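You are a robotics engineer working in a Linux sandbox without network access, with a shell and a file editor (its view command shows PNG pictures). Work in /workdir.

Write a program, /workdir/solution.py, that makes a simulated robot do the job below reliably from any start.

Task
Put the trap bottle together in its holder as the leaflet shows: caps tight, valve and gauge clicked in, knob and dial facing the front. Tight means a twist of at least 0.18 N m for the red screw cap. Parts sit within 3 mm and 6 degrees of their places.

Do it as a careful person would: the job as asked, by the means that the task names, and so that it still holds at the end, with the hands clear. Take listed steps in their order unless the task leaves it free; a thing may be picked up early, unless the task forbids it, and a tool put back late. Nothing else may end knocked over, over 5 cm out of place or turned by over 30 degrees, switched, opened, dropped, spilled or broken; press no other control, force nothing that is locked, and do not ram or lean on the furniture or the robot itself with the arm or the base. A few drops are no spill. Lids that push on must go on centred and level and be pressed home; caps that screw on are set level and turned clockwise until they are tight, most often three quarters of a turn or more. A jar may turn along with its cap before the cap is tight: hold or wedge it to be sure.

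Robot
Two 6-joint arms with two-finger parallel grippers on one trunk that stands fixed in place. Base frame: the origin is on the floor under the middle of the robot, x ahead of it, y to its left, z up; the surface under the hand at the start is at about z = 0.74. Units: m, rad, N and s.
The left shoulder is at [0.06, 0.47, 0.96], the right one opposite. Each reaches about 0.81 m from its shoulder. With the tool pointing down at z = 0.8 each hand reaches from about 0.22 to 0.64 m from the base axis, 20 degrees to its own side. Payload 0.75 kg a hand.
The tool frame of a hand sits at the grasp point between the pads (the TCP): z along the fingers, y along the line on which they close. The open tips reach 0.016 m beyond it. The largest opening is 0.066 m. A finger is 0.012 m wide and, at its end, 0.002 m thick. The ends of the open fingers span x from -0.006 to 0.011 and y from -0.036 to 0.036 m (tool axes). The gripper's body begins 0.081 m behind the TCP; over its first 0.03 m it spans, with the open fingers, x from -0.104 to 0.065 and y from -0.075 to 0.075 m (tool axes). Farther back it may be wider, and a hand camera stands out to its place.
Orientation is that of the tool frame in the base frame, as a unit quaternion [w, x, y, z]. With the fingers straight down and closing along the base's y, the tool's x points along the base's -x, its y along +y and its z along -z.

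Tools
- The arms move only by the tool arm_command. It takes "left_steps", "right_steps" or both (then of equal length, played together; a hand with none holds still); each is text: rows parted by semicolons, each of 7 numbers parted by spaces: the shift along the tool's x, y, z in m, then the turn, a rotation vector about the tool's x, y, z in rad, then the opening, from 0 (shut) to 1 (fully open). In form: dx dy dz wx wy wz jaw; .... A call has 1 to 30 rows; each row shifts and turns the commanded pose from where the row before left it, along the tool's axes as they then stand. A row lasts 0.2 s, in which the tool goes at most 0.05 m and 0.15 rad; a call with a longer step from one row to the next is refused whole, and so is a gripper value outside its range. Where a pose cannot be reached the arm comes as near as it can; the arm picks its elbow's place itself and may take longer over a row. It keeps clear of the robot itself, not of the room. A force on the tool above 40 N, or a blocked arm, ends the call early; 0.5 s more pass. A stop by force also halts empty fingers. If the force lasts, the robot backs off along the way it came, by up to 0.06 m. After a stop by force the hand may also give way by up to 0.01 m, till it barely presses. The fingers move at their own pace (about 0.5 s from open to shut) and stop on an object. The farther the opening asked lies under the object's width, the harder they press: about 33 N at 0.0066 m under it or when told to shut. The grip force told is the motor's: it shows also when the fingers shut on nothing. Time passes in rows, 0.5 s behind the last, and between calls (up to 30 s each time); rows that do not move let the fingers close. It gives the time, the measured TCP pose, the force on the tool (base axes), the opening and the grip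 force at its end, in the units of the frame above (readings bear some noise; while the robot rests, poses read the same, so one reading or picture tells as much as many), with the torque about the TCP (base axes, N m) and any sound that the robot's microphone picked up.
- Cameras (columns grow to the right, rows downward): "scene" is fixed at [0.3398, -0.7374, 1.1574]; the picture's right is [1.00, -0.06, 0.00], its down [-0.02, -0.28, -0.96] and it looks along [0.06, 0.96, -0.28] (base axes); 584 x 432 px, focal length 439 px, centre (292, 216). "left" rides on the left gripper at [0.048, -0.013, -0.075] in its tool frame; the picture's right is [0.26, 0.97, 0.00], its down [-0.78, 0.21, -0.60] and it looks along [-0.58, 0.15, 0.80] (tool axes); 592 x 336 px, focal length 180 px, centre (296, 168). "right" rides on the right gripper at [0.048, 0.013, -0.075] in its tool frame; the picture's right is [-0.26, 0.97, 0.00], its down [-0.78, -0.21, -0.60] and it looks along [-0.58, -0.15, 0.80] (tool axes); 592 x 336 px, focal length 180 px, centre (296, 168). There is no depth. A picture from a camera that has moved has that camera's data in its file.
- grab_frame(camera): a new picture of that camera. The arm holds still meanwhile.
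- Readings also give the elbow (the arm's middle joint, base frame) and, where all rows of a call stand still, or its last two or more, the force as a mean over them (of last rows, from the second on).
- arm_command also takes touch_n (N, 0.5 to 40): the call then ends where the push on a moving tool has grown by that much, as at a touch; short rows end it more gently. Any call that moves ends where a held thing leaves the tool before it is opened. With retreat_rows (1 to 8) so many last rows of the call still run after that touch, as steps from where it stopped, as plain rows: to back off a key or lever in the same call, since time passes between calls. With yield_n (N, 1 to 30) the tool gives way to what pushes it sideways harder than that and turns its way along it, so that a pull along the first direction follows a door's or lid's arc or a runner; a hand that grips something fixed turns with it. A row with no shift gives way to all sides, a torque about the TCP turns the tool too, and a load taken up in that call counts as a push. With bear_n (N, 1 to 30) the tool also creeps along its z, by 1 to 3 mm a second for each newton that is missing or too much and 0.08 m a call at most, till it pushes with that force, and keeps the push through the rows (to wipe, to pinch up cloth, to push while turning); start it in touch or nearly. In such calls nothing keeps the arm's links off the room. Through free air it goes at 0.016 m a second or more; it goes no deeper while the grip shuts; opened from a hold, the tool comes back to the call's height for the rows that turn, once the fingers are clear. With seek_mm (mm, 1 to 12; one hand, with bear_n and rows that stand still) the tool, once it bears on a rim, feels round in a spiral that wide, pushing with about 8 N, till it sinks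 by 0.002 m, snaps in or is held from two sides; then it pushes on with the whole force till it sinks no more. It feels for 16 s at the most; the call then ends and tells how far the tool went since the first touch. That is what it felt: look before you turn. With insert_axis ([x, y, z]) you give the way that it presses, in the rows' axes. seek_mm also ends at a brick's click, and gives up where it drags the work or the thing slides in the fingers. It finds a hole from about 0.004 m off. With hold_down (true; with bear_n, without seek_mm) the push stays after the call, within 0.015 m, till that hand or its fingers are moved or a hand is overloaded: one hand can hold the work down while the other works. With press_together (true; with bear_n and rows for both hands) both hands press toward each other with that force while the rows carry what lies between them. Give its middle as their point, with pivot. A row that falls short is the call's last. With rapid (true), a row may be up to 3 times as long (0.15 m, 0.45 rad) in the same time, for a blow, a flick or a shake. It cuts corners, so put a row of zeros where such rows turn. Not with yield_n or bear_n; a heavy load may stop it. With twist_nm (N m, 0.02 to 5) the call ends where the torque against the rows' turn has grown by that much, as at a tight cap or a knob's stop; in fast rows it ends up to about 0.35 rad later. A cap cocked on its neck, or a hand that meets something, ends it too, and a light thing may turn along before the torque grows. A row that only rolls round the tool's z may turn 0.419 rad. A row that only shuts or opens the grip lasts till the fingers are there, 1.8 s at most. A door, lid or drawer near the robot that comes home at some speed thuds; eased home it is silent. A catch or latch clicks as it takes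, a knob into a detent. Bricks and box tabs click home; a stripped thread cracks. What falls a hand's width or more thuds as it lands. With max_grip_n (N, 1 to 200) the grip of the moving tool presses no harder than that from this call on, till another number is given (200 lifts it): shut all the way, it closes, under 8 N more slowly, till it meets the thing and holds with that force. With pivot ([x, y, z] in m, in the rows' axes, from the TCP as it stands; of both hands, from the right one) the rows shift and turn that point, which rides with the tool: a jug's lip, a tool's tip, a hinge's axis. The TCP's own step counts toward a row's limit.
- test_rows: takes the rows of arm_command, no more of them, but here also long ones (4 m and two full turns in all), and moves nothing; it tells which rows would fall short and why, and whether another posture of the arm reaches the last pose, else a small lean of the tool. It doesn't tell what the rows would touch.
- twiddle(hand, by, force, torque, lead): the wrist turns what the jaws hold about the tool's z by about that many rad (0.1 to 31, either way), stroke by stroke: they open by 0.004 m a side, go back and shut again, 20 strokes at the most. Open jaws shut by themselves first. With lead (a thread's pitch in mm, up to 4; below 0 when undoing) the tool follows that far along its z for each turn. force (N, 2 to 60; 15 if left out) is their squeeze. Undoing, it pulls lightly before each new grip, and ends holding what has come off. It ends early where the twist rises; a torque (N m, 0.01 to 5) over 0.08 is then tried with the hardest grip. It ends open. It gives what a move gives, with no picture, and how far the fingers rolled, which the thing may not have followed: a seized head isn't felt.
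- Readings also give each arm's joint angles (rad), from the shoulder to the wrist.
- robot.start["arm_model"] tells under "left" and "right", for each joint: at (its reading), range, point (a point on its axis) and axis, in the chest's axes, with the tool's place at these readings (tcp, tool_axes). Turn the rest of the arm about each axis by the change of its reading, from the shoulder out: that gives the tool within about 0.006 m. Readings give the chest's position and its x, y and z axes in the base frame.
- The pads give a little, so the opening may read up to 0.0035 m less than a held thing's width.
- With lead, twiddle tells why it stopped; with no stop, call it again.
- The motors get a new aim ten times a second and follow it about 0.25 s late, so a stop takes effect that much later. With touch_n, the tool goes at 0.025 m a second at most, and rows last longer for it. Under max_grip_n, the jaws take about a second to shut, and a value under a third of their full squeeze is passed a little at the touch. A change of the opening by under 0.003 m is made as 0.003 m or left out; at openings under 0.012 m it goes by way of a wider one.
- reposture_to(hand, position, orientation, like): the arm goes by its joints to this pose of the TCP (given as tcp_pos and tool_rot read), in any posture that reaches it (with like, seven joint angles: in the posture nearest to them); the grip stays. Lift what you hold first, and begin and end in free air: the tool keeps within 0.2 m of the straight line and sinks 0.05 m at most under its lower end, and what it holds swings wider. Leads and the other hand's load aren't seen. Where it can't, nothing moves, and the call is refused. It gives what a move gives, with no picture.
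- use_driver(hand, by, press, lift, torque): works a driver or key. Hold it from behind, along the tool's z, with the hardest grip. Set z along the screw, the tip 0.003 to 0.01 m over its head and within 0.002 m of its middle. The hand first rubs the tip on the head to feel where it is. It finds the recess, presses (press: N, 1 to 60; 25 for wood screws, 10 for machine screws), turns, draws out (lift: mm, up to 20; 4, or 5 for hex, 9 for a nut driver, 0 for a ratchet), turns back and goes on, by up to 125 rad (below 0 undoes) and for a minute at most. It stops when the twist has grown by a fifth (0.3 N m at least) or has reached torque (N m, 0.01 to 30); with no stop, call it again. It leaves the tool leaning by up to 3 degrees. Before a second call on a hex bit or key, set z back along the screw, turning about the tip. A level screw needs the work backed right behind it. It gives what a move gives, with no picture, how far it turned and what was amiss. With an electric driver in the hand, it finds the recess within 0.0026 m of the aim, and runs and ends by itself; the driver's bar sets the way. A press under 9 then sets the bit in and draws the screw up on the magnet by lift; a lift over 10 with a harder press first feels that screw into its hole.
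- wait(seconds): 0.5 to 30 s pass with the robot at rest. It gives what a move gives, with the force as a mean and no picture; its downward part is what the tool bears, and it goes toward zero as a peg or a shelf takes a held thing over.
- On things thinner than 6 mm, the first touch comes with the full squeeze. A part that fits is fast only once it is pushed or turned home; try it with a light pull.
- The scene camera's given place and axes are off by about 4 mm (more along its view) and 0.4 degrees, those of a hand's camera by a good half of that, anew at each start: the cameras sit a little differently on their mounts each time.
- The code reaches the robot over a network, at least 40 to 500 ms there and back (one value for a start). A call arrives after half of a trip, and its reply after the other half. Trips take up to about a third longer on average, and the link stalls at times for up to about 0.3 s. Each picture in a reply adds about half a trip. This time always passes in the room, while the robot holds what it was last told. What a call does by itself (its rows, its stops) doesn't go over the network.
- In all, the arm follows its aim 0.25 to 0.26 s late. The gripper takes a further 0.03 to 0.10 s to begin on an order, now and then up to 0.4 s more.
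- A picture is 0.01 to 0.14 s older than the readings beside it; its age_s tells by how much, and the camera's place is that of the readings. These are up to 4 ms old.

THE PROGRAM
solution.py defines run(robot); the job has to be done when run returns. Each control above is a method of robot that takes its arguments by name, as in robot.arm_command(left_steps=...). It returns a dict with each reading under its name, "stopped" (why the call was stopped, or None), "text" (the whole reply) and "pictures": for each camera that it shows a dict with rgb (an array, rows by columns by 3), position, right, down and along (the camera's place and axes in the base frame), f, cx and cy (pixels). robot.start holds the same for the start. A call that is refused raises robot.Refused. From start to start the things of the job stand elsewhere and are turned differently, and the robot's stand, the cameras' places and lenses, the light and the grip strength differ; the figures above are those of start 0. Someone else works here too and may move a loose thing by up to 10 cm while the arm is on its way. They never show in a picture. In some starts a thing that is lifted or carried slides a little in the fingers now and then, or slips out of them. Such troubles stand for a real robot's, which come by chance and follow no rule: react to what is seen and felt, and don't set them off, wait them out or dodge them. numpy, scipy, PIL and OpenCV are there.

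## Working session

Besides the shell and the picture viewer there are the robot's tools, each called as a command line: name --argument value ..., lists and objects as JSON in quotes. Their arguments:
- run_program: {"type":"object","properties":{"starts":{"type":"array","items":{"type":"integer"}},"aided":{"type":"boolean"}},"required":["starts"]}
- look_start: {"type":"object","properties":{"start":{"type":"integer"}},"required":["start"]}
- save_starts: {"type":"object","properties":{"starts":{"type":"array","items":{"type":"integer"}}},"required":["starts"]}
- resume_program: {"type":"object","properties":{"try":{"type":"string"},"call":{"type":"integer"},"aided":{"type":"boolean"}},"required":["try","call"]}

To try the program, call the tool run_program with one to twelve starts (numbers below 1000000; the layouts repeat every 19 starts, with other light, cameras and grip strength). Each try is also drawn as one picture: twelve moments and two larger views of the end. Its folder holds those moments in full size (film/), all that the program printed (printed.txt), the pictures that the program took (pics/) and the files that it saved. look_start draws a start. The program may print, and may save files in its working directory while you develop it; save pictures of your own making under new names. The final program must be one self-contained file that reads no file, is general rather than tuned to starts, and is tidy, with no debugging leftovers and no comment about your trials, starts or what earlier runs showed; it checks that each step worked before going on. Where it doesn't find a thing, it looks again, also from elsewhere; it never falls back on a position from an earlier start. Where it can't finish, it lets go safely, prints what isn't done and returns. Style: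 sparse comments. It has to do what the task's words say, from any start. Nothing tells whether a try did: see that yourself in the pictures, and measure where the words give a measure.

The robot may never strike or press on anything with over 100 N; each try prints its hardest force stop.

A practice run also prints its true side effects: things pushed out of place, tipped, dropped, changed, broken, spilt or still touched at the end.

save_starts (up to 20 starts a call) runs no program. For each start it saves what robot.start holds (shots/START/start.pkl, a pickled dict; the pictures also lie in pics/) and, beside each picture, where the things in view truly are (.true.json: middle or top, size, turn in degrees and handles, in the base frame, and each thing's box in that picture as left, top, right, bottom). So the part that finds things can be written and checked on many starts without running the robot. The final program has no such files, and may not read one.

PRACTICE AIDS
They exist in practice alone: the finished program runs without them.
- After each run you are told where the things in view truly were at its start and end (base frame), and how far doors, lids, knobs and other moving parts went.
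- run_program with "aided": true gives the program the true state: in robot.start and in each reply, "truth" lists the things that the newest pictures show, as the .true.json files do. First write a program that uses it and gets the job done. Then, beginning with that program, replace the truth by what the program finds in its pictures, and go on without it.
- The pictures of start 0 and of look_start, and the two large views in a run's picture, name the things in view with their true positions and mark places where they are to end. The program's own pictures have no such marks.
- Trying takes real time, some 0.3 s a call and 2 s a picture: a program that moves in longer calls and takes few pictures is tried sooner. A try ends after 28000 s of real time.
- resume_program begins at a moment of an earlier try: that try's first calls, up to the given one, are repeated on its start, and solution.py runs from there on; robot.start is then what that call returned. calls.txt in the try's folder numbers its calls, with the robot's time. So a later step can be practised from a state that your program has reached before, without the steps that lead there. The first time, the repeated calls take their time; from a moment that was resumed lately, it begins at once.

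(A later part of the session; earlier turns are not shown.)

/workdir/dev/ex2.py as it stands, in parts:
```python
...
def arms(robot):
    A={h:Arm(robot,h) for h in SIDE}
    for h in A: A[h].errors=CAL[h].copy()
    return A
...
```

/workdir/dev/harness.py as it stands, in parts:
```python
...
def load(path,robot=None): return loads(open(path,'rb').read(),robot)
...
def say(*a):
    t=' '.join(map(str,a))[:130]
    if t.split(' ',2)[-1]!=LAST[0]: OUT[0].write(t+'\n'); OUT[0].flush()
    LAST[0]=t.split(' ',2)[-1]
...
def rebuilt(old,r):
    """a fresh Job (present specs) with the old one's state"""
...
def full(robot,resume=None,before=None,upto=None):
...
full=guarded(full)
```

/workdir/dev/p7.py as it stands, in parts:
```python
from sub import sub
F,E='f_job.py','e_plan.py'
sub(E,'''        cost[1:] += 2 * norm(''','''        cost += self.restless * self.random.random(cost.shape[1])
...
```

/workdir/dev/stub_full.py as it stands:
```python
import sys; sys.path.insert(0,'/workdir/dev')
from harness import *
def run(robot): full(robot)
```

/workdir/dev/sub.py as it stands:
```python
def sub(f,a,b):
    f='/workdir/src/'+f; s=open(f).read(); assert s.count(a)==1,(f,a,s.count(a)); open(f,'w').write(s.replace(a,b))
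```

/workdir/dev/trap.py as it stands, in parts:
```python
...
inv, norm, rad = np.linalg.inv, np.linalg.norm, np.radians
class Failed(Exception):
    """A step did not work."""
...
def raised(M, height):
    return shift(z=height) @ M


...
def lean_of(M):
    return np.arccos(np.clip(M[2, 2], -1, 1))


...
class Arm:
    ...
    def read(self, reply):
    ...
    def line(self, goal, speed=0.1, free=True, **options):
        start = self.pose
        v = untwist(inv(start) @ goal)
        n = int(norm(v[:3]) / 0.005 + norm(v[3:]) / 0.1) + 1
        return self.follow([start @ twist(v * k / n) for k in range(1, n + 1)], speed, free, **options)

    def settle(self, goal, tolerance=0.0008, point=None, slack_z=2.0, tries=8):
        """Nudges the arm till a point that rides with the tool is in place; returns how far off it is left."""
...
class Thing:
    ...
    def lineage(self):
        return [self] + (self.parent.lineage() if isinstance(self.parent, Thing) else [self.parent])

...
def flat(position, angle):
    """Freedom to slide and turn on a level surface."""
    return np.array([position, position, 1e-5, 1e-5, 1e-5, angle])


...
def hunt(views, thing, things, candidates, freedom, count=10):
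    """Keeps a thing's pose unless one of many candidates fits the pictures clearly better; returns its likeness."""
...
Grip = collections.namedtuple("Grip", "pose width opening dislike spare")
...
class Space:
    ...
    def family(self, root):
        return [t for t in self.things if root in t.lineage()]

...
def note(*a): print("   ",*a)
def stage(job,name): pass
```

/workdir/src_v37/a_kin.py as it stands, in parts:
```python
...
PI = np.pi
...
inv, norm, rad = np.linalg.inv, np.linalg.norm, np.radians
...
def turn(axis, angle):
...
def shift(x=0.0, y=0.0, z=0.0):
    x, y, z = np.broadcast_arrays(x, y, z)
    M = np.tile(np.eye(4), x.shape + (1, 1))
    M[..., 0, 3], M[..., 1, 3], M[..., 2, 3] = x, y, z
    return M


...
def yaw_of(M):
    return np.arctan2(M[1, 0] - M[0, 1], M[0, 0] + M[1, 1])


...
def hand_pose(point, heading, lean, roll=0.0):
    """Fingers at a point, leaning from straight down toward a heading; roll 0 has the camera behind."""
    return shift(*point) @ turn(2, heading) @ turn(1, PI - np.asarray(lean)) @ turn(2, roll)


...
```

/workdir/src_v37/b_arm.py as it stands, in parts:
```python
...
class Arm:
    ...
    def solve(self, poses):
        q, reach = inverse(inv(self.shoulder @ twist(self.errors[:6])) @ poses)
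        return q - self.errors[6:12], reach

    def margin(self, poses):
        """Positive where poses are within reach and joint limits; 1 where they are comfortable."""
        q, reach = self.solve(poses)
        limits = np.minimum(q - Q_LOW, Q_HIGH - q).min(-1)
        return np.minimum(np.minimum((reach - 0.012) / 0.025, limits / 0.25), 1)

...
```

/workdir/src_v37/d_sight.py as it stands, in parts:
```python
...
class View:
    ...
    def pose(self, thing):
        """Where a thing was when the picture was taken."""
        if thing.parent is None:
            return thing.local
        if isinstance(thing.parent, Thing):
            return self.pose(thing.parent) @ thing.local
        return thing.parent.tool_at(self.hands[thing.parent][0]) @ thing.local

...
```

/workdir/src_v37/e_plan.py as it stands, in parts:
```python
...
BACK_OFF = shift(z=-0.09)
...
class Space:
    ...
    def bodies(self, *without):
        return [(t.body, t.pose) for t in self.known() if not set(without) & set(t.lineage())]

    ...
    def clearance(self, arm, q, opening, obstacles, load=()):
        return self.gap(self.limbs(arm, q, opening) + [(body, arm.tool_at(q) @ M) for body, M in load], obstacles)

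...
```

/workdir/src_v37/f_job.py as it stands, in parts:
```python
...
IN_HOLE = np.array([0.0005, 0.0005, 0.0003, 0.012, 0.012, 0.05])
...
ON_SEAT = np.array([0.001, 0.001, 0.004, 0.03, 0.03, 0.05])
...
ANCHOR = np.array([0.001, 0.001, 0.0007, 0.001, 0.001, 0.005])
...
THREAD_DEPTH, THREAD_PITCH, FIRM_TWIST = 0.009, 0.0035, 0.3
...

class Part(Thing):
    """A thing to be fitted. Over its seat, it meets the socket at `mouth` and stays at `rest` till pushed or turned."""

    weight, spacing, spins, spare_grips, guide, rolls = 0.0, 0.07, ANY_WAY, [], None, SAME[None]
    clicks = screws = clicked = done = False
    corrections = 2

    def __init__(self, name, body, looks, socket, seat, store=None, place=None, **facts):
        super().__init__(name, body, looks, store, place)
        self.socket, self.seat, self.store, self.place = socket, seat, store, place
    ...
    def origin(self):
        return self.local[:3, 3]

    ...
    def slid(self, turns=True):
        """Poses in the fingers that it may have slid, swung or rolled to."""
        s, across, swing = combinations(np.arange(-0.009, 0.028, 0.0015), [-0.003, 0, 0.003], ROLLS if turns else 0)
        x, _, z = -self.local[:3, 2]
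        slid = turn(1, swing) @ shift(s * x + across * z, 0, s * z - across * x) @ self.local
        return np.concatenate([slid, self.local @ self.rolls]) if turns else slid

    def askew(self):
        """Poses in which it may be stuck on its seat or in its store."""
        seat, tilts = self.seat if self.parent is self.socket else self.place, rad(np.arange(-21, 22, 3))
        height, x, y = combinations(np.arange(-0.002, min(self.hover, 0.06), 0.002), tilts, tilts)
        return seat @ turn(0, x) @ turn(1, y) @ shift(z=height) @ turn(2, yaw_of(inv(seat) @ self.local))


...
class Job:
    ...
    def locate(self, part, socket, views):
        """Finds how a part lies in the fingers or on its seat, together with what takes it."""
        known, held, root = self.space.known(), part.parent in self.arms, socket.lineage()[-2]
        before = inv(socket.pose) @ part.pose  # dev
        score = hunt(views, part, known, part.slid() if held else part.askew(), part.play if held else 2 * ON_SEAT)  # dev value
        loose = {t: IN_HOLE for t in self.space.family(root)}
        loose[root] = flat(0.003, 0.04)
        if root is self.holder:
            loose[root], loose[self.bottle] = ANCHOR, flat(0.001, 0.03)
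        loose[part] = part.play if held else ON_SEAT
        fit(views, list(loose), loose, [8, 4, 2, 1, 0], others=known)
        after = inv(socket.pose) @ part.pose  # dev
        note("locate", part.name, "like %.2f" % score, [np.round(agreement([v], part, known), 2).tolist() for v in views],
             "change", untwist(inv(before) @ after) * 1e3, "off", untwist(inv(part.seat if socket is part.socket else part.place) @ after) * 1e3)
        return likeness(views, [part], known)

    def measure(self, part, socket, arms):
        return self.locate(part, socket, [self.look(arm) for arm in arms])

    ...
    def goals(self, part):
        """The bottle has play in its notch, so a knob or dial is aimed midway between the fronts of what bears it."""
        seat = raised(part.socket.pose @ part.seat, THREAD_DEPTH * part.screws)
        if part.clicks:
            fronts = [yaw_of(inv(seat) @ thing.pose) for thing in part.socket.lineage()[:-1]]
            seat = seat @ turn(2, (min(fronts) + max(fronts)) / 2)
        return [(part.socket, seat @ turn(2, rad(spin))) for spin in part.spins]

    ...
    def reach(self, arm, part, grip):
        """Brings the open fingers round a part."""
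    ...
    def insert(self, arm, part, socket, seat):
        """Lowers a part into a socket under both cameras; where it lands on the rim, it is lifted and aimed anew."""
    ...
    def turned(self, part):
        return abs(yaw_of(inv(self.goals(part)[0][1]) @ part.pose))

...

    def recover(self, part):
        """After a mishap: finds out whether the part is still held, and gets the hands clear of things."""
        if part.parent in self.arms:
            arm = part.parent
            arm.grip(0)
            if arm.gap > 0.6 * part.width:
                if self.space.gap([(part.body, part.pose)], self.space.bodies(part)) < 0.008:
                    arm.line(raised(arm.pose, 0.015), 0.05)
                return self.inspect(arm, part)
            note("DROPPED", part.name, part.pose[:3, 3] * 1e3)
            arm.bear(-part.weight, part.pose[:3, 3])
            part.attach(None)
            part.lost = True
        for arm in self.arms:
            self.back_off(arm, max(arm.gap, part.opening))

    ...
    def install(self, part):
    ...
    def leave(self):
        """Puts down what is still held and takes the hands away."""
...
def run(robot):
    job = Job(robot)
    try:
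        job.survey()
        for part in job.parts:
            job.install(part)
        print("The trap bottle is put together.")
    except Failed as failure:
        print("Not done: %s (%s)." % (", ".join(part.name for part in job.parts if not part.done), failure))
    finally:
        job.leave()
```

```bash
cd /workdir; ls runs | cut -c1-3 | sort | uniq -c | tail -14 | tr '\n' ' '; cat > dev/t43.py <<'E'
import sys,glob; sys.path.insert(0,'/workdir/dev')
from harness import *
seen=set()
for d in sorted(glob.glob('/workdir/runs/04[0-2]*')+glob.glob('/workdir/runs/03[0-9]*'),reverse=True):
    lay=int(d.split('start')[-1])%19
    st=sorted(glob.glob(d+'/stage_*.pkl'),key=lambda f:int(f.split('_')[-1][:-4]))
    if not st or lay in seen: continue
    try: j=load(st[-1])
    except Exception as e: continue
    if not j.gauge.done: continue
    seen.add(lay)
    b=j.bottle; obst=j.space.bodies()
    print(lay,d[-12:],j.holder.pose[:2,3]*1e3,'block',j.stores[1].pose[:2,3]*1e3)
    for arm in j.arms:
      for roll in (0,180):
        row=[]
        for lean in (20,25,30,35,40,45,50,55):
            g=hand_pose([0.078,0,0.019],PI,rad(lean),rad(roll))@shift(z=-0.009)
            m=min(arm.margin(b.pose@g),arm.margin(b.pose@g@BACK_OFF))
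            gap=min(j.space.clearance(arm,q,0.04,obst) for q in arm.solve(b.pose@g@shift(z=[0,-0.03,-0.06,-0.09]))[0])
            if m>0 and gap>0: row.append('%d:%.1f/%.0f'%(lean,m,gap*1e3))
        if row: print('  ',arm.hand,roll,' '.join(row))
print(sorted(seen))
E
python dev/t43.py; grep -n "^def hunt" -A22 src/d_sight.py; grep -n "^def fit" -A60 src/d_sight.py | head -90
```

```text
      8 031      12 032      12 033       1 034       1 035      12 036       1 037       1 038       1 039       1 040       1 041      12 042       1 043      12 044 8 042_start160 [475.  43.] block [ 336.1 -175.9]
   left 0 25:1.0/1 30:1.0/8 35:1.0/7 40:1.0/7 45:1.0/7 50:1.0/7 55:1.0/6
   left 180 20:1.0/7 25:1.0/7 30:1.0/7 35:1.0/1
   right 0 25:0.4/1 30:0.4/8 35:0.4/7 40:0.4/7 45:0.4/7 50:0.3/7 55:0.3/2
   right 180 20:0.3/7 25:0.4/7 30:0.4/7 35:0.4/1
7 042_start159 [479.9  47.7] block [ 312.2 -149.7]
   left 0 25:1.0/0 30:1.0/8 35:1.0/9 40:1.0/8 45:1.0/8 50:1.0/8 55:1.0/7
   left 180 20:1.0/8 25:1.0/8 30:1.0/8 35:1.0/4
   right 0 25:0.2/0 30:0.3/8 35:0.3/9 40:0.3/8 45:0.3/8 50:0.2/8 55:0.1/7
   right 180 20:0.1/8 25:0.2/8 30:0.3/8 35:0.3/4
6 042_start158 [487.3  41. ] block [373.5 -30.7]
5 042_start157 [486.   38.3] block [306.2 -61.7]
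   left 0 25:1.0/1 30:1.0/6 35:1.0/6 40:1.0/6 45:1.0/5 50:1.0/5 55:1.0/4
   left 180 20:1.0/5 25:1.0/5 30:1.0/5 35:1.0/5
   right 0 25:0.3/1 30:0.4/6 35:0.4/6 40:0.4/6 45:0.4/5 50:0.3/5 55:0.2/4
   right 180 20:0.2/5 25:0.3/5 30:0.4/5 35:0.4/5
4 042_start156 [536.1 188.8] block [377.6  58.8]
   left 0 25:0.6/1 30:0.4/7 35:0.4/8 40:0.6/7 45:0.9/7 50:1.0/6 55:0.6/6
   left 180 20:0.9/7 25:0.6/6 30:0.4/7 35:0.4/7 40:0.6/6 45:0.9/6 50:1.0/2
3 042_start155 [484.2  39.8] block [ 319.7 -158.2]
   left 0 25:1.0/1 30:1.0/7 35:1.0/7 40:1.0/7 45:1.0/6 50:1.0/6 55:1.0/5
   left 180 20:1.0/6 25:1.0/6 30:1.0/6 35:1.0/6
   right 0 25:0.3/1 30:0.3/7 35:0.4/7 40:0.4/7 45:0.3/6 50:0.3/6 55:0.2/5
   right 180 20:0.2/6 25:0.3/6 30:0.3/6 35:0.4/6
2 042_start154 [536.3  -3.9] block [ 352.  -126.7]
   left 0 25:0.5/1 30:0.6/8 35:0.7/9 40:0.7/8 45:0.7/8 50:0.7/8 55:0.6/7
   left 180 20:0.4/8 25:0.5/7 30:0.6/8 35:0.7/8 40:0.7/8 45:0.7/7 50:0.7/2
   right 0 25:0.5/1 30:0.5/8 35:0.6/9 40:0.6/8 45:0.6/8 50:0.5/8 55:0.4/7
   right 180 20:0.3/8 25:0.5/7 30:0.5/8 35:0.6/8 40:0.6/8 45:0.6/7 50:0.5/2
1 042_start153 [481.4  89.4] block [313.3 -18.3]
   left 0 25:1.0/1 30:1.0/6 35:1.0/6 40:1.0/5 45:1.0/5 50:1.0/5 55:1.0/5
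   left 180 20:1.0/5 25:1.0/5 30:1.0/5 35:1.0/5
0 042_start152 [480.7  92.5] block [307. -59.]
   left 0 25:1.0/1 30:1.0/8 35:1.0/8 40:1.0/7 45:1.0/7 50:1.0/7 55:1.0/6
   left 180 20:1.0/7 25:1.0/7 30:1.0/7 35:1.0/6
18 042_start151 [481.3  45.1] block [ 319.4 -122. ]
   left 0 25:1.0/0 30:1.0/7 35:1.0/6 40:1.0/6 45:1.0/6 50:1.0/5 55:1.0/5
   left 180 20:1.0/6 25:1.0/6 30:1.0/6 35:1.0/6
   right 0 25:0.2/0 30:0.3/7 35:0.3/6 40:0.3/6 45:0.3/6 50:0.2/5 55:0.2/5
   right 180 20:0.1/6 25:0.2/6 30:0.3/6 35:0.3/6
17 042_start150 [477.8  34.6] block [336.  -49.8]
   left 0 25:1.0/1 30:1.0/7 35:1.0/6 40:1.0/6 45:1.0/4 50:1.0/2
   left 180 20:1.0/6 25:1.0/6 30:1.0/6 35:1.0/3
   right 0 25:0.2/1 30:0.3/7 35:0.3/6 40:0.3/6 45:0.3/4 50:0.2/2
   right 180 20:0.1/6 25:0.2/6 30:0.3/6 35:0.3/3
16 042_start149 [482.3  37.5] block [ 321.2 -111.3]
   left 0 25:1.0/1 30:1.0/7 35:1.0/7 40:1.0/7 45:1.0/6 50:1.0/6 55:1.0/5
   left 180 20:1.0/6 25:1.0/6 30:1.0/6 35:1.0/6
   right 0 25:0.4/1 30:0.4/7 35:0.5/7 40:0.4/7 45:0.4/6 50:0.3/6 55:0.3/5
   right 180 20:0.3/6 25:0.4/6 30:0.4/6 35:0.5/6
14 036_start147 [476.   45.8] block [ 336.8 -150.1]
   left 0 25:1.0/1 30:1.0/8 35:1.0/8 40:1.0/7 45:1.0/7 50:1.0/7 55:1.0/5
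   left 180 20:1.0/7 25:1.0/7 30:1.0/7 35:1.0/1
   right 0 25:0.2/1 30:0.3/8 35:0.3/8 40:0.3/7 45:0.3/7 50:0.2/7 55:0.1/6
   right 180 20:0.1/7 25:0.2/7 30:0.3/7 35:0.3/1
13 036_start146 [485.1  38.3] block [360.  -17.4]
   left 0 25:1.0/1 30:1.0/4 35:1.0/2 40:1.0/1
   left 180 20:1.0/5 25:1.0/5 30:1.0/4 35:1.0/3
   right 0 25:0.2/1 30:0.3/4 35:0.3/2 40:0.3/1
   right 180 20:0.1/5 25:0.2/5 30:0.3/4 35:0.3/3
12 036_start145 [483.7  44.2] block [ 340.4 -107.5]
   left 0 25:1.0/1 30:1.0/6 35:1.0/5 40:1.0/5 45:1.0/5 50:1.0/5 55:1.0/5
   left 180 20:1.0/5 25:1.0/5 30:1.0/5 35:1.0/5
   right 0 25:0.1/1 30:0.2/6 35:0.2/5 40:0.2/5 45:0.2/5 50:0.2/5 55:0.1/5
   right 180 25:0.1/5 30:0.2/5 35:0.2/5
11 036_start144 [484.2  39.8] block [348.5 -88.6]
   left 0 25:1.0/0 30:1.0/6 35:1.0/6 40:1.0/6 45:1.0/5 50:1.0/5 55:1.0/4
   left 180 20:1.0/5 25:1.0/5 30:1.0/5 35:1.0/5
   right 0 25:0.3/0 30:0.4/6 35:0.4/6 40:0.4/6 45:0.3/5 50:0.3/5 55:0.2/4
   right 180 20:0.2/5 25:0.3/5 30:0.4/5 35:0.4/5
10 036_start143 [479.1 -59.4] block [ 322.2 -165.5]
   left 0 25:0.3/1 30:0.4/7 35:0.4/7 40:0.5/7 45:0.4/6 50:0.4/6 55:0.3/5
   left 180 20:0.1/6 25:0.3/6 30:0.4/6 35:0.4/5
   right 0 25:1.0/1 30:1.0/7 35:1.0/7 40:1.0/7 45:1.0/6 50:1.0/6 55:1.0/5
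   right 180 20:1.0/6 25:1.0/6 30:1.0/6 35:1.0/5
9 036_start142 [482.4  93.7] block [336.  -26.4]
   left 0 25:1.0/1 30:1.0/8 35:1.0/9 40:1.0/9 45:1.0/8 50:1.0/8 55:1.0/7
   left 180 20:1.0/9 25:1.0/8 30:1.0/8 35:1.0/6
[0, 1, 2, 3, 4, 5, 6, 7, 8, 9, 10, 11, 12, 13, 14, 16, 17, 18]
343:def hunt(views, thing, things, candidates, freedom, count=10):
344-    """Keeps a thing's pose unless one of many candidates fits the pictures clearly better; returns its likeness."""
345-    scores = rate(views, thing, candidates)
346-    marks = candidates[:, :3] @ np.c_[thing.body.middle + 0.7 * thing.body.radius * np.eye(3), np.ones(3)].T
347-    starts, found = [thing.local], []
348-    for _ in range(count):
349-        starts.append(candidates[scores.argmax()])
350-        scores[norm(marks - marks[scores.argmax()], axis=1).max(1) < 0.004] = -1
351-    for thing.local in starts:
352-        for reaches in ([4, 2], [2, 0])[:1 + bool(found)]:
353-            fit(views, [thing], {thing: freedom}, reaches, others=things)
354-        found.append((likeness(views, [thing], things), thing.local))
355-    score, best = max(found, key=lambda f: f[0])
356-    if score < 1.15 * found[0][0] + 0.03:
357-        score, best = found[0][0], starts[0]
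358-    else:  # dev
359-        note("hunt", thing.name, [round(float(f[0]), 2) for f in found], untwist(inv(starts[0]) @ best) * 1e3)
360-    thing.local = best
361-    return score
152:def fit(views, things, loose, reaches, calibrate=(), match=View.match, others=None):
153-    """Moves the loose things, and the errors of the arms to calibrate, till the models lie on the pictures' edges."""
154-    sigmas = {**loose, **{a: ARM_SIGMA for a in calibrate}, **{v: VIEW_SIGMA for v in views}}
155-    ends = np.cumsum([len(s) for s in sigmas.values()])
156-    slots = {key: slice(end - len(s), end) for (key, s), end in zip(sigmas.items(), ends)}
157-    scales = [(axes_of(key) if key in loose else np.eye(len(s))) / s[:, None] for key, s in sigmas.items()]
158-    prior = block_diag(*[S.T @ S for S in scales])
159-    first = {t: t.local for t in loose}
160-    for reach in reaches:
161-        blocks = []
162-        for view in views:
163-            base = np.zeros((6, len(prior)))
164-            base[:, slots[view]] = -adjoint(view.camera)
165-            if view.arm in calibrate:
166-                back = inv(view.mounted())
167-                base[:, slots[view.arm]] = -1e6 * np.transpose(
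168-                    [untwist(view.mounted(view.arm.errors + d) @ back) for d in np.eye(18) * 1e-6])
169-            for thing in things:
170-                points, normals, offset, weight = match(view, thing, others or things, reach)
171-                if weight.sum() > 1:
172-                    B = base.copy()
173-                    for t in set(thing.lineage()) & set(loose):
174-                        B[:, slots[t]] = adjoint(view.pose(t))
175-                    p = (points - view.eye) @ view.camera[:3, :3]
176-                    g = np.c_[normals, -(normals * p[:, :2]).sum(1) / p[:, 2]] * view.f / p[:, 2:]
177-                    g = g @ view.camera[:3, :3].T
178-                    blocks.append((np.c_[g, np.cross(points, g)], B, offset, weight))
179-        now = np.concatenate([untwist(inv(first[t]) @ t.local) for t in loose] + [a.errors for a in calibrate]
180-                             + [untwist(v.slip) for v in views])
181-        step = np.zeros(len(prior))
182-        noise = 0.5 + 0.1 * reach
183-        for scale in np.geomspace(2 * reach + 1, noise, 7):
184-            H, pull = prior, -prior @ now
185-            for G, B, offset, weight in blocks:
186-                w = weight / (1 + ((G @ (B @ step) - offset) / scale) ** 2) ** 2 / (2 * noise) ** 2
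187-                H, pull = H + B.T @ (G.T * w @ G) @ B, pull + B.T @ (G.T @ (w * offset))
188-            step = np.linalg.solve(H, pull)
189-        for t in loose:
190-            t.local = t.local @ twist(step[slots[t]])
191-        for arm in calibrate:
192-            arm.errors = arm.errors + step[slots[arm]]
193-        for view in views:
194-            view.slip = view.slip @ twist(step[slots[view]])
195-            view.update()
196-    spread = np.sqrt(np.diag(inv(H)))
197-    return {key: spread[slot] for key, slot in slots.items()}
198-
199-
200-def agreement(views, thing, things):
201-    """The share of a thing's visible edges that the pictures bear out, and their length in pixels."""
202-    good = total = 1e-9
203-    for view in views:
204-        _, pixels, normals, length, _ = view.outline(thing, things)
205-        good += view.support(pixels, normals, length)
206-        total += length.sum()
207-    return good / total, total
208-
209-
210-def votes(views, colour, points, things=()):
211-    """The share of the views that show a colour at each point."""
212-    hits, counts = np.zeros(len(points)), np.full(len(points), 0.7)
```

```bash
cd /workdir; cat > dev/t43.py <<'E'
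import sys,glob; sys.path.insert(0,'/workdir/dev')
from harness import *
seen={}
for d in sorted(glob.glob('/workdir/runs/04[0-2]*')+glob.glob('/workdir/runs/03[0-9]*')+glob.glob('/workdir/runs/02[0-9]*'),reverse=True):
    lay=int(d.split('start')[-1])%19
    st=sorted(glob.glob(d+'/stage_*.pkl'),key=lambda f:int(f.split('_')[-1][:-4]))
    if not st or seen.get(lay,0)>=2 or lay not in (6,13,15,17): continue
    try: j=load(st[-1])
    except Exception as e: continue
    if not j.gauge.done: continue
    seen[lay]=seen.get(lay,0)+1
    b=j.bottle; obst=j.space.bodies()
    print(lay,d[-12:],j.holder.pose[:2,3]*1e3,'block',j.stores[1].pose[:2,3]*1e3,np.degrees(yaw_of(j.stores[1].pose)))
    for arm in j.arms[:1]:
     for r,dep in ((0.078,0.009),(0.076,0.012)):
      for roll in (0,180):
       for beta in (-40,-20,0,20):
        row=[]
        for lean in (15,20,25,30,35,40):
            g=shift(r,0,0.019)@turn(0,rad(beta))@hand_pose([0,0,0],PI,rad(lean),rad(roll))@shift(z=-dep)
            m=min(arm.margin(b.pose@g),arm.margin(b.pose@g@BACK_OFF))
            gap=min(j.space.clearance(arm,q,0.04,obst) for q in arm.solve(b.pose@g@shift(z=[0,-0.03,-0.06,-0.09]))[0])
            if m>0 and gap>0.002: row.append('%d:%.1f/%.0f'%(lean,m,gap*1e3))
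        if row: print('  ',arm.hand,r,roll,beta,' '.join(row))
E
python dev/t43.py
```

```text
6 042_start158 [487.3  41. ] block [373.5 -30.7] 178.30720763183305
   left 0.078 180 20 15:0.5/3 20:0.2/2 25:0.0/2 30:0.0/3 35:0.3/3
   left 0.076 0 20 25:0.0/2 30:0.0/3 35:0.3/3 40:0.6/3
   left 0.076 180 20 15:0.6/5 20:0.2/5 25:0.0/4 30:0.0/4 35:0.3/3
17 042_start150 [477.8  34.6] block [336.  -49.8] 149.28791149494012
   left 0.078 0 -20 25:0.7/2
   left 0.078 0 0 30:1.0/7 35:1.0/6 40:1.0/6
   left 0.078 0 20 35:0.1/6 40:0.4/6
   left 0.078 180 -20 15:0.2/4 20:0.5/3 25:0.7/2
   left 0.078 180 0 15:1.0/6 20:1.0/6 25:1.0/6 30:1.0/6 35:1.0/3
   left 0.078 180 20 15:0.5/6 20:0.1/6
   left 0.076 0 -20 25:0.7/3 30:0.8/2
   left 0.076 0 0 30:1.0/6 35:1.0/6 40:1.0/6
   left 0.076 0 20 35:0.1/5 40:0.4/6
   left 0.076 180 -20 15:0.1/5 20:0.5/4 25:0.7/3 30:0.8/3
   left 0.076 180 0 15:1.0/5 20:1.0/5 25:1.0/5 30:1.0/5 35:1.0/3
   left 0.076 180 20 15:0.5/6 20:0.2/5 35:0.1/3
6 041_start139 [487.7  39.1] block [374.3 -32.5] 178.40203601670495
   left 0.078 0 20 35:0.2/3 40:0.5/3
   left 0.078 180 20 15:0.6/3 20:0.2/4 35:0.2/4
   left 0.076 0 20 25:0.0/3 35:0.2/4 40:0.5/5
   left 0.076 180 0 15:1.0/2
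   left 0.076 180 20 15:0.6/4 20:0.3/4 25:0.0/3 35:0.2/4
13 036_start146 [485.1  38.3] block [360.  -17.4] 179.20157324642588
   left 0.078 0 0 30:1.0/4 35:1.0/2
   left 0.078 0 20 35:0.0/5 40:0.4/5
   left 0.078 180 0 15:1.0/4 20:1.0/5 25:1.0/5 30:1.0/4 35:1.0/3
   left 0.078 180 20 15:0.5/5 20:0.1/5 35:0.0/4
   left 0.076 0 0 30:1.0/5 35:1.0/4 40:1.0/3
   left 0.076 0 20 35:0.0/4 40:0.4/5
   left 0.076 180 -20 15:0.2/4 20:0.6/2
   left 0.076 180 0 15:1.0/4 20:1.0/4 25:1.0/4 30:1.0/4 35:1.0/4
   left 0.076 180 20 15:0.5/4 20:0.1/4 35:0.0/4Traceback (most recent call last):
  File "/workdir/dev/t43.py", line 10, in <module>
    if not j.gauge.done: continue
           ^^^^^^^
AttributeError: 'Job' object has no attribute 'gauge'
```

```bash
cd /workdir; cat > dev/p1.py <<'E'
import sys; sys.path.insert(0,'/workdir/dev')
from sub import sub
F='f_job.py'
sub(F,'''class Part(Thing):
''','''def port_grips():
    """Pinches of the port at the bottle's foot, swung about the port's axis."""
    return [Grip(shift(0.077, 0, 0.019) @ turn(0, rad(swing)) @ hand_pose([0, 0, 0], PI, rad(lean), rad(roll))
                 @ shift(z=-0.01), 0.0228, 0.036, abs(swing) / 50 + abs(lean - 35) / 100 + roll / 500, False)
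            for swing, lean, roll in itertools.product((-20, 0, 20), (15, 25, 35, 42), (0, 180))]


class Part(Thing):
''')
sub(F,'''        score = hunt(views, part, known, part.slid() if held else part.askew(), part.play if held else 2 * ON_SEAT)  # dev value
        loose = {t: IN_HOLE for t in self.space.family(root)}
        loose[root] = flat(0.003, 0.04)
        if root is self.holder:
            loose[root], loose[self.bottle] = ANCHOR, flat(0.001, 0.03)
        loose[part] = part.play if held else ON_SEAT
''','''        loose = {t: IN_HOLE for t in self.space.family(root)}
        loose[root] = flat(0.003, 0.04)
        if root is self.holder:
            loose[root], loose[self.bottle] = ANCHOR, flat(0.001, 0.03)
        if not part.done:
            hunt(views, part, known, part.slid() if held else part.askew(), part.play if held else 2 * ON_SEAT)
            loose[part] = part.play if held else ON_SEAT
''')
sub(F,'''note("locate", part.name, "like %.2f" % score, [''','''note("locate", part.name, [''')
sub(F,'''        """The bottle has play in its notch, so a knob or dial is aimed midway between the fronts of what bears it."""
        seat = raised(part.socket.pose @ part.seat, THREAD_DEPTH * part.screws)
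        if part.clicks:
            fronts = [yaw_of(inv(seat) @ thing.pose) for thing in part.socket.lineage()[:-1]]
            seat = seat @ turn(2, (min(fronts) + max(fronts)) / 2)
''','''        """Where a part is to go. The dial is aimed midway between the knob and the bottle's front."""
        seat = raised(part.socket.pose @ part.seat, THREAD_DEPTH * part.screws)
        if part is self.gauge:
            seat = seat @ turn(2, -yaw_of(part.socket.local) / 2)
''')
sub(F,'''    def recover(self, part):
''','''    def pinch_plan(self):
        """The arm and the grip with which the bottle's port is best reached."""
        obstacles, options = self.space.bodies(), []
        for arm, grip in itertools.product(self.arms, port_grips()):
            poses = np.array([self.squared() @ grip.pose, *self.bottle.pose @ grip.pose @ shift(z=[0, -0.03, -0.09])])
            margin = arm.margin(poses).min()
            if margin > 0.1:
                gap = min(self.space.clearance(arm, q, grip.opening, obstacles) for q in arm.solve(poses)[0])
                if gap > 0.001:
                    options.append(((1 - margin) ** 2 + grip.dislike + 400 * max(0.004 - gap, 0), arm, grip))
        if not options:
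            raise Failed("no way to reach the bottle's port")
        note("pinch", len(options), min(options, key=lambda option: option[0])[0])
        return min(options, key=lambda option: option[0])[1:]

    def squared(self):
        return self.holder.pose @ shift(*self.bottle.origin)

    def square(self):
        """The bottle has turned along with the caps; a light pinch of its port turns it back to the front."""
        bottle = self.bottle
        for _ in range(3):
            if self.turned(bottle) < rad(1.2):
                return
            try:
                arm, bottle.grip = self.pinch_plan()
                self.reach(arm, bottle, bottle.grip.pose)
                off = arm.settle(self.squared() @ bottle.grip.pose, 0.0006, slack_z=4)  # dev value
                arm.grip(0, max_grip_n=12)
                note("pinched", "off %.1f" % (off * 1e3), "gap %.1f" % (arm.gap * 1e3), (arm.pose - self.squared() @ bottle.grip.pose)[:3, 3] * 1e3, arm.force)
                bottle.local = shift(*bottle.origin)
                arm.grip(bottle.opening, max_grip_n=200)
                arm.line(arm.pose @ shift(z=-0.045), 0.06)
                self.measure(bottle, self.holder, [arm])
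            except Failed as failure:
                note("TROUBLE", failure)
                self.recover(bottle)
        if self.turned(bottle) > rad(3):
            print("The bottle stands against one side of its notch.")

    def recover(self, part):
''')
sub(F,'''            job.install(part)
''','''            job.install(part)
        job.square()
''')
E
python dev/p1.py && python dev/build.py
python - <<'E'
s=open('/workdir/dev/harness.py').read()
a="    job.leave()\n    VIEWS.clear()\n"
assert s.count(a)==1
s=s.replace(a,"""    if all(p.done for p in job.parts):
        n=job.robot.n; y0=np.degrees(yaw_of(job.bottle.local)); job.square(); stage(job,'square')
        say('squared',job.robot.n-n,'%.1f -> %.1f'%(y0,np.degrees(yaw_of(job.bottle.local))),job.bottle.origin[:2]*1e3)
"""+a)
open('/workdir/dev/harness.py','w').write(s)
E
cat > solution.py <<'E'
import sys; sys.path.insert(0,'/workdir/dev')
from harness import *
def run(robot): full(robot,resume='/workdir/runs/042_start158/stage_508.pkl')
E
cat > dev/t44.py <<'E'
import sys,glob; sys.path.insert(0,'/workdir/dev')
from harness import *
import trap
trap.note=lambda *a:print('  ',*a)
for d in sorted(glob.glob('/workdir/runs/042*')+glob.glob('/workdir/runs/036*14[2-7]')):
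    st=sorted(glob.glob(d+'/stage_*.pkl'),key=lambda f:int(f.split('_')[-1][:-4]))
    j=rebuilt(load(st[-1]),None); t=time.time()
    try:
        arm,g=j.pinch_plan(); print(st[-1][-26:],arm.hand,'dislike %.2f'%g.dislike,'lean %.0f'%np.degrees(PI-lean_of(g.pose)),'%.1fs'%(time.time()-t))
    except Failed as e: print(d,e)
E
python dev/t44.py
```

```text
   pinch 18 0.20619899444305895
036_start142/stage_497.pkl left dislike 0.00 lean 35 0.3s
   pinch 23 0.8712386011986442
036_start143/stage_472.pkl right dislike 0.00 lean 35 0.4s
   pinch 25 0.8659372580896065
036_start144/stage_434.pkl left dislike 0.00 lean 35 0.4s
   pinch 25 0.9100442382008676
036_start145/stage_501.pkl left dislike 0.00 lean 35 0.4s
   pinch 15 1.029784177533985
036_start146/stage_525.pkl left dislike 0.00 lean 35 0.4s
   pinch 23 0.5886249869237261
036_start147/stage_470.pkl left dislike 0.00 lean 35 0.4s
   pinch 27 0.5950209369821504
042_start149/stage_492.pkl left dislike 0.00 lean 35 0.5s
   pinch 19 1.0775192189632632
042_start150/stage_494.pkl left dislike 0.00 lean 35 0.5s
   pinch 23 0.10920809278095467
042_start151/stage_502.pkl left dislike 0.00 lean 35 0.5s
   pinch 19 0.5091546720618665
042_start152/stage_489.pkl left dislike 0.00 lean 35 0.3s
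   pinch 20 0.9952496735252586
042_start153/stage_538.pkl left dislike 0.00 lean 35 0.4s
   pinch 27 0.5772960174091261
042_start154/stage_507.pkl right dislike 0.00 lean 35 0.4s
   pinch 26 0.3697439255302366
042_start155/stage_725.pkl left dislike 0.00 lean 35 0.4s
/workdir/runs/042_start156 no way to reach the bottle's port
   pinch 26 0.22364192464212895
042_start157/stage_489.pkl left dislike 0.00 lean 35 0.4s
   pinch 4 1.3242515062424596
042_start158/stage_508.pkl left dislike 0.47 lean 46 0.4s
   pinch 23 0.2913169779665076
042_start159/stage_516.pkl left dislike 0.00 lean 35 0.4s
   pinch 25 0.0
042_start160/stage_543.pkl left dislike 0.00 lean 35 0.5s
```

```bash
cd /workdir; cat > dev/p2.py <<'E'
import sys; sys.path.insert(0,'/workdir/dev')
from sub import sub
F='f_job.py'
sub(F,'''        obstacles, options = self.space.bodies(), []
        for arm, grip in itertools.product(self.arms, port_grips()):
            poses = np.array([self.squared() @ grip.pose, *self.bottle.pose @ grip.pose @ shift(z=[0, -0.03, -0.09])])
            margin = arm.margin(poses).min()
            if margin > 0.1:
                gap = min(self.space.clearance(arm, q, grip.opening, obstacles) for q in arm.solve(poses)[0])
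''','''        around, options = [self.space.bodies(self.bottle)] + 3 * [self.space.bodies()], []
        for arm, grip in itertools.product(self.arms, port_grips()):
            poses = np.array([self.squared() @ grip.pose, *self.bottle.pose @ grip.pose @ shift(z=[0, -0.03, -0.09])])
            margin = arm.margin(poses).min()
            if margin > 0.1:
                gap = min(self.space.clearance(arm, q, grip.opening, b) for q, b in zip(arm.solve(poses)[0], around))
''')
E
python dev/p2.py && python dev/build.py; python dev/t44.py | paste - -
```

```text
   pinch 18 0.0	036_start142/stage_497.pkl left dislike 0.00 lean 35 0.3s
   pinch 23 0.0	036_start143/stage_472.pkl right dislike 0.00 lean 35 0.3s
   pinch 25 0.0	036_start144/stage_434.pkl left dislike 0.00 lean 35 0.3s
   pinch 25 0.0	036_start145/stage_501.pkl left dislike 0.00 lean 35 0.4s
   pinch 15 0.44648877028478917	036_start146/stage_525.pkl left dislike 0.00 lean 35 0.4s
   pinch 23 0.0	036_start147/stage_470.pkl left dislike 0.00 lean 35 0.3s
   pinch 27 0.0	042_start149/stage_492.pkl left dislike 0.00 lean 35 0.4s
   pinch 19 0.0	042_start150/stage_494.pkl left dislike 0.00 lean 35 0.4s
   pinch 23 0.0	042_start151/stage_502.pkl left dislike 0.00 lean 35 0.3s
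   pinch 19 0.0	042_start152/stage_489.pkl left dislike 0.00 lean 35 0.3s
   pinch 20 0.0	042_start153/stage_538.pkl left dislike 0.00 lean 35 0.3s
   pinch 27 0.16816272007507727	042_start154/stage_507.pkl right dislike 0.00 lean 35 0.3s
   pinch 26 0.0	042_start155/stage_725.pkl left dislike 0.00 lean 35 0.3s
   pinch 15 0.17001722133452407	042_start156/stage_498.pkl left dislike 0.07 lean 42 0.2s
   pinch 26 0.0	042_start157/stage_489.pkl left dislike 0.00 lean 35 0.4s
   pinch 4 1.3242515062424596	042_start158/stage_508.pkl left dislike 0.47 lean 46 0.3s
   pinch 23 0.0	042_start159/stage_516.pkl left dislike 0.00 lean 35 0.3s
   pinch 25 0.0	042_start160/stage_543.pkl left dislike 0.00 lean 35 0.4s
```

```bash
cd /workdir; cat > solution.py <<'E'
import sys; sys.path.insert(0,'/workdir/dev')
from harness import *
def run(robot): full(robot,resume='/workdir/runs/042_start156/stage_498.pkl')
E
sed -n '495,502p' runs/042_start156/calls.txt
```

```text
495 848.5 s arm_command
496 850.5 s arm_command
497 850.8 s grab_frame
498 851.2 s grab_frame
499 853.2 s arm_command
500 857.1 s arm_command
501 858.1 s arm_command
502 863.4 s arm_command
```

resume_program --try "042_start156" --call 498 --aided true

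```text
start 156: the program ran to its end; ended at 892 s after 26 calls; force stops 0; side effects: none; picture: runs/045_start156/film.png
truly, at the start (base frame, m): three-neck bottle middle [0.586, -0.018, 0.81], turned 53.0 degrees; long dip tube middle [0.633, 0.322, 0.833], turned -114.0 degrees; short outlet tube middle [0.611, 0.275, 0.876], turned -114.0 degrees; red screw cap middle [0.436, 0.422, 0.749], turned -99.0 degrees; red screw cap middle [0.467, 0.324, 0.749], turned -103.0 degrees; vent valve middle [0.376, 0.096, 0.782], turned -106.0 degrees; vacuum gauge middle [0.366, 0.031, 0.789], turned -106.0 degrees; fitting block middle [0.374, 0.06, 0.753], turned -106.0 degrees; orange lead middle [0.409, -0.202, 0.743]; orange plug middle [0.501, -0.179, 0.746], turned 90.0 degrees; tube stand middle [0.622, 0.299, 0.806], turned -114.0 degrees; orange plug middle [0.501, -0.226, 0.746], turned 90.0 degrees; orange lead middle [0.409, -0.297, 0.743]; orange plug middle [0.501, -0.274, 0.746], turned 90.0 degrees
truly, at the end (base frame, m): three-neck bottle middle [0.518, 0.189, 0.816], turned -91.0 degrees; long dip tube middle [0.533, 0.225, 0.847], turned -58.0 degrees; short outlet tube middle [0.531, 0.152, 0.89], turned -94.0 degrees; red screw cap middle [0.533, 0.225, 0.883], turned -52.0 degrees; red screw cap middle [0.531, 0.151, 0.883], turned -59.0 degrees; vent valve middle [0.524, 0.189, 0.88], turned -91.0 degrees; vacuum gauge middle [0.532, 0.188, 0.936], turned -89.0 degrees; orange lead middle [0.409, -0.392, 0.743]; orange plug middle [0.501, -0.416, 0.746], turned 90.0 degrees; orange plug middle [0.501, -0.369, 0.746], turned 90.0 degrees; orange lead middle [0.409, -0.297, 0.743]; orange plug middle [0.501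, -0.321, 0.746], turned 90.0 degrees; new diaphragm middle [0.437, -0.86, 0.758], turned -90.0 degrees; orange plug middle [0.501, -0.274, 0.746], turned 90.0 degrees
squared 21 -4.6 -> -0.5 [0.  1.2]
```

```bash
cd /workdir; cat runs/045_start156/log.txt | cut -c1-220; ls runs/045_start156/pics; python - <<'E'
import cv2,glob,numpy as np
f=sorted(glob.glob('/workdir/runs/045_start156/pics/*left.png'))[:4]
im=[cv2.imread(x) for x in f]
while len(im)<4: im.append(im[-1]*0)
cv2.imwrite('/workdir/v/sq.png',np.vstack([np.hstack(im[:2]),np.hstack(im[2:4])]))
E
```

```text
   498 0s pinch 15 0.17001722133452407
   502 864s locate bottle [[0.34, 343.14]] change [-0.3  0.4 -0.   0.  -0.  24. ] off [  0.7   0.5  -0.   -0.   -0.  -56.2]
         truth bottle: d[ 4.3 -1.1 -0.1] yaw -93/-93 tilt 0.1/0
   504 866s locate bottle [[0.37, 418.08]] change [-0.3  0.4 -0.   0.  -0.   9.3] off [  0.4   0.9  -0.   -0.   -0.  -46.9]
         truth bottle: d[ 4.4 -1.2  0.1] yaw -93/-93 tilt 0.1/0
   516 881s pinched off 0.9 gap 24.1 [ 1.1 -0.   1.5] [-1.5  2.7  1.5]
   519 884s locate bottle [[0.33, 411.44]] change [-0.4  0.2 -0.   0.  -0.  -8.6] off [ 0.   1.2 -0.   0.  -0.  -8.6]
         truth bottle: d[ 4.5 -1.2  0.2] yaw -91/-91 tilt 0.1/0
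== stage 519 after square, clock 884, real 46
550_right.json
550_right.png
554_left.json
554_left.png
557_left.json
557_left.png
572_left.json
572_left.png
576_left.json
576_left.png
577_right.json
577_right.png
```

View /workdir/v/sq.png

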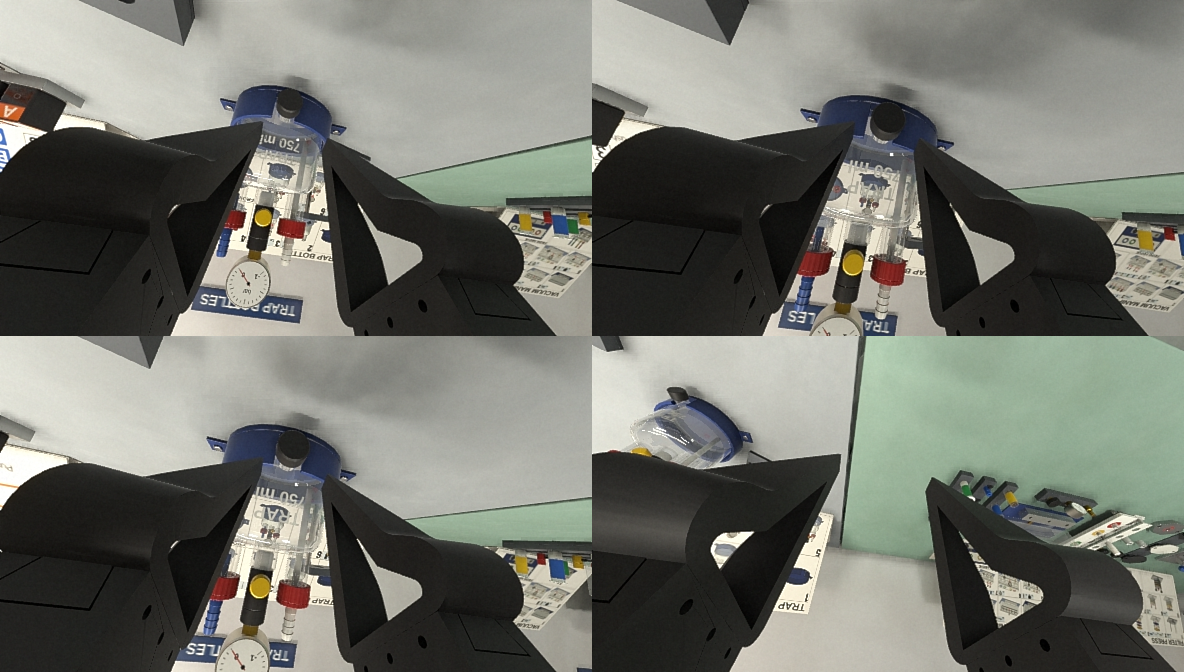

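```bash
cd /workdir; cp dev/stub_full.py solution.py
```

```text
(no output)
```

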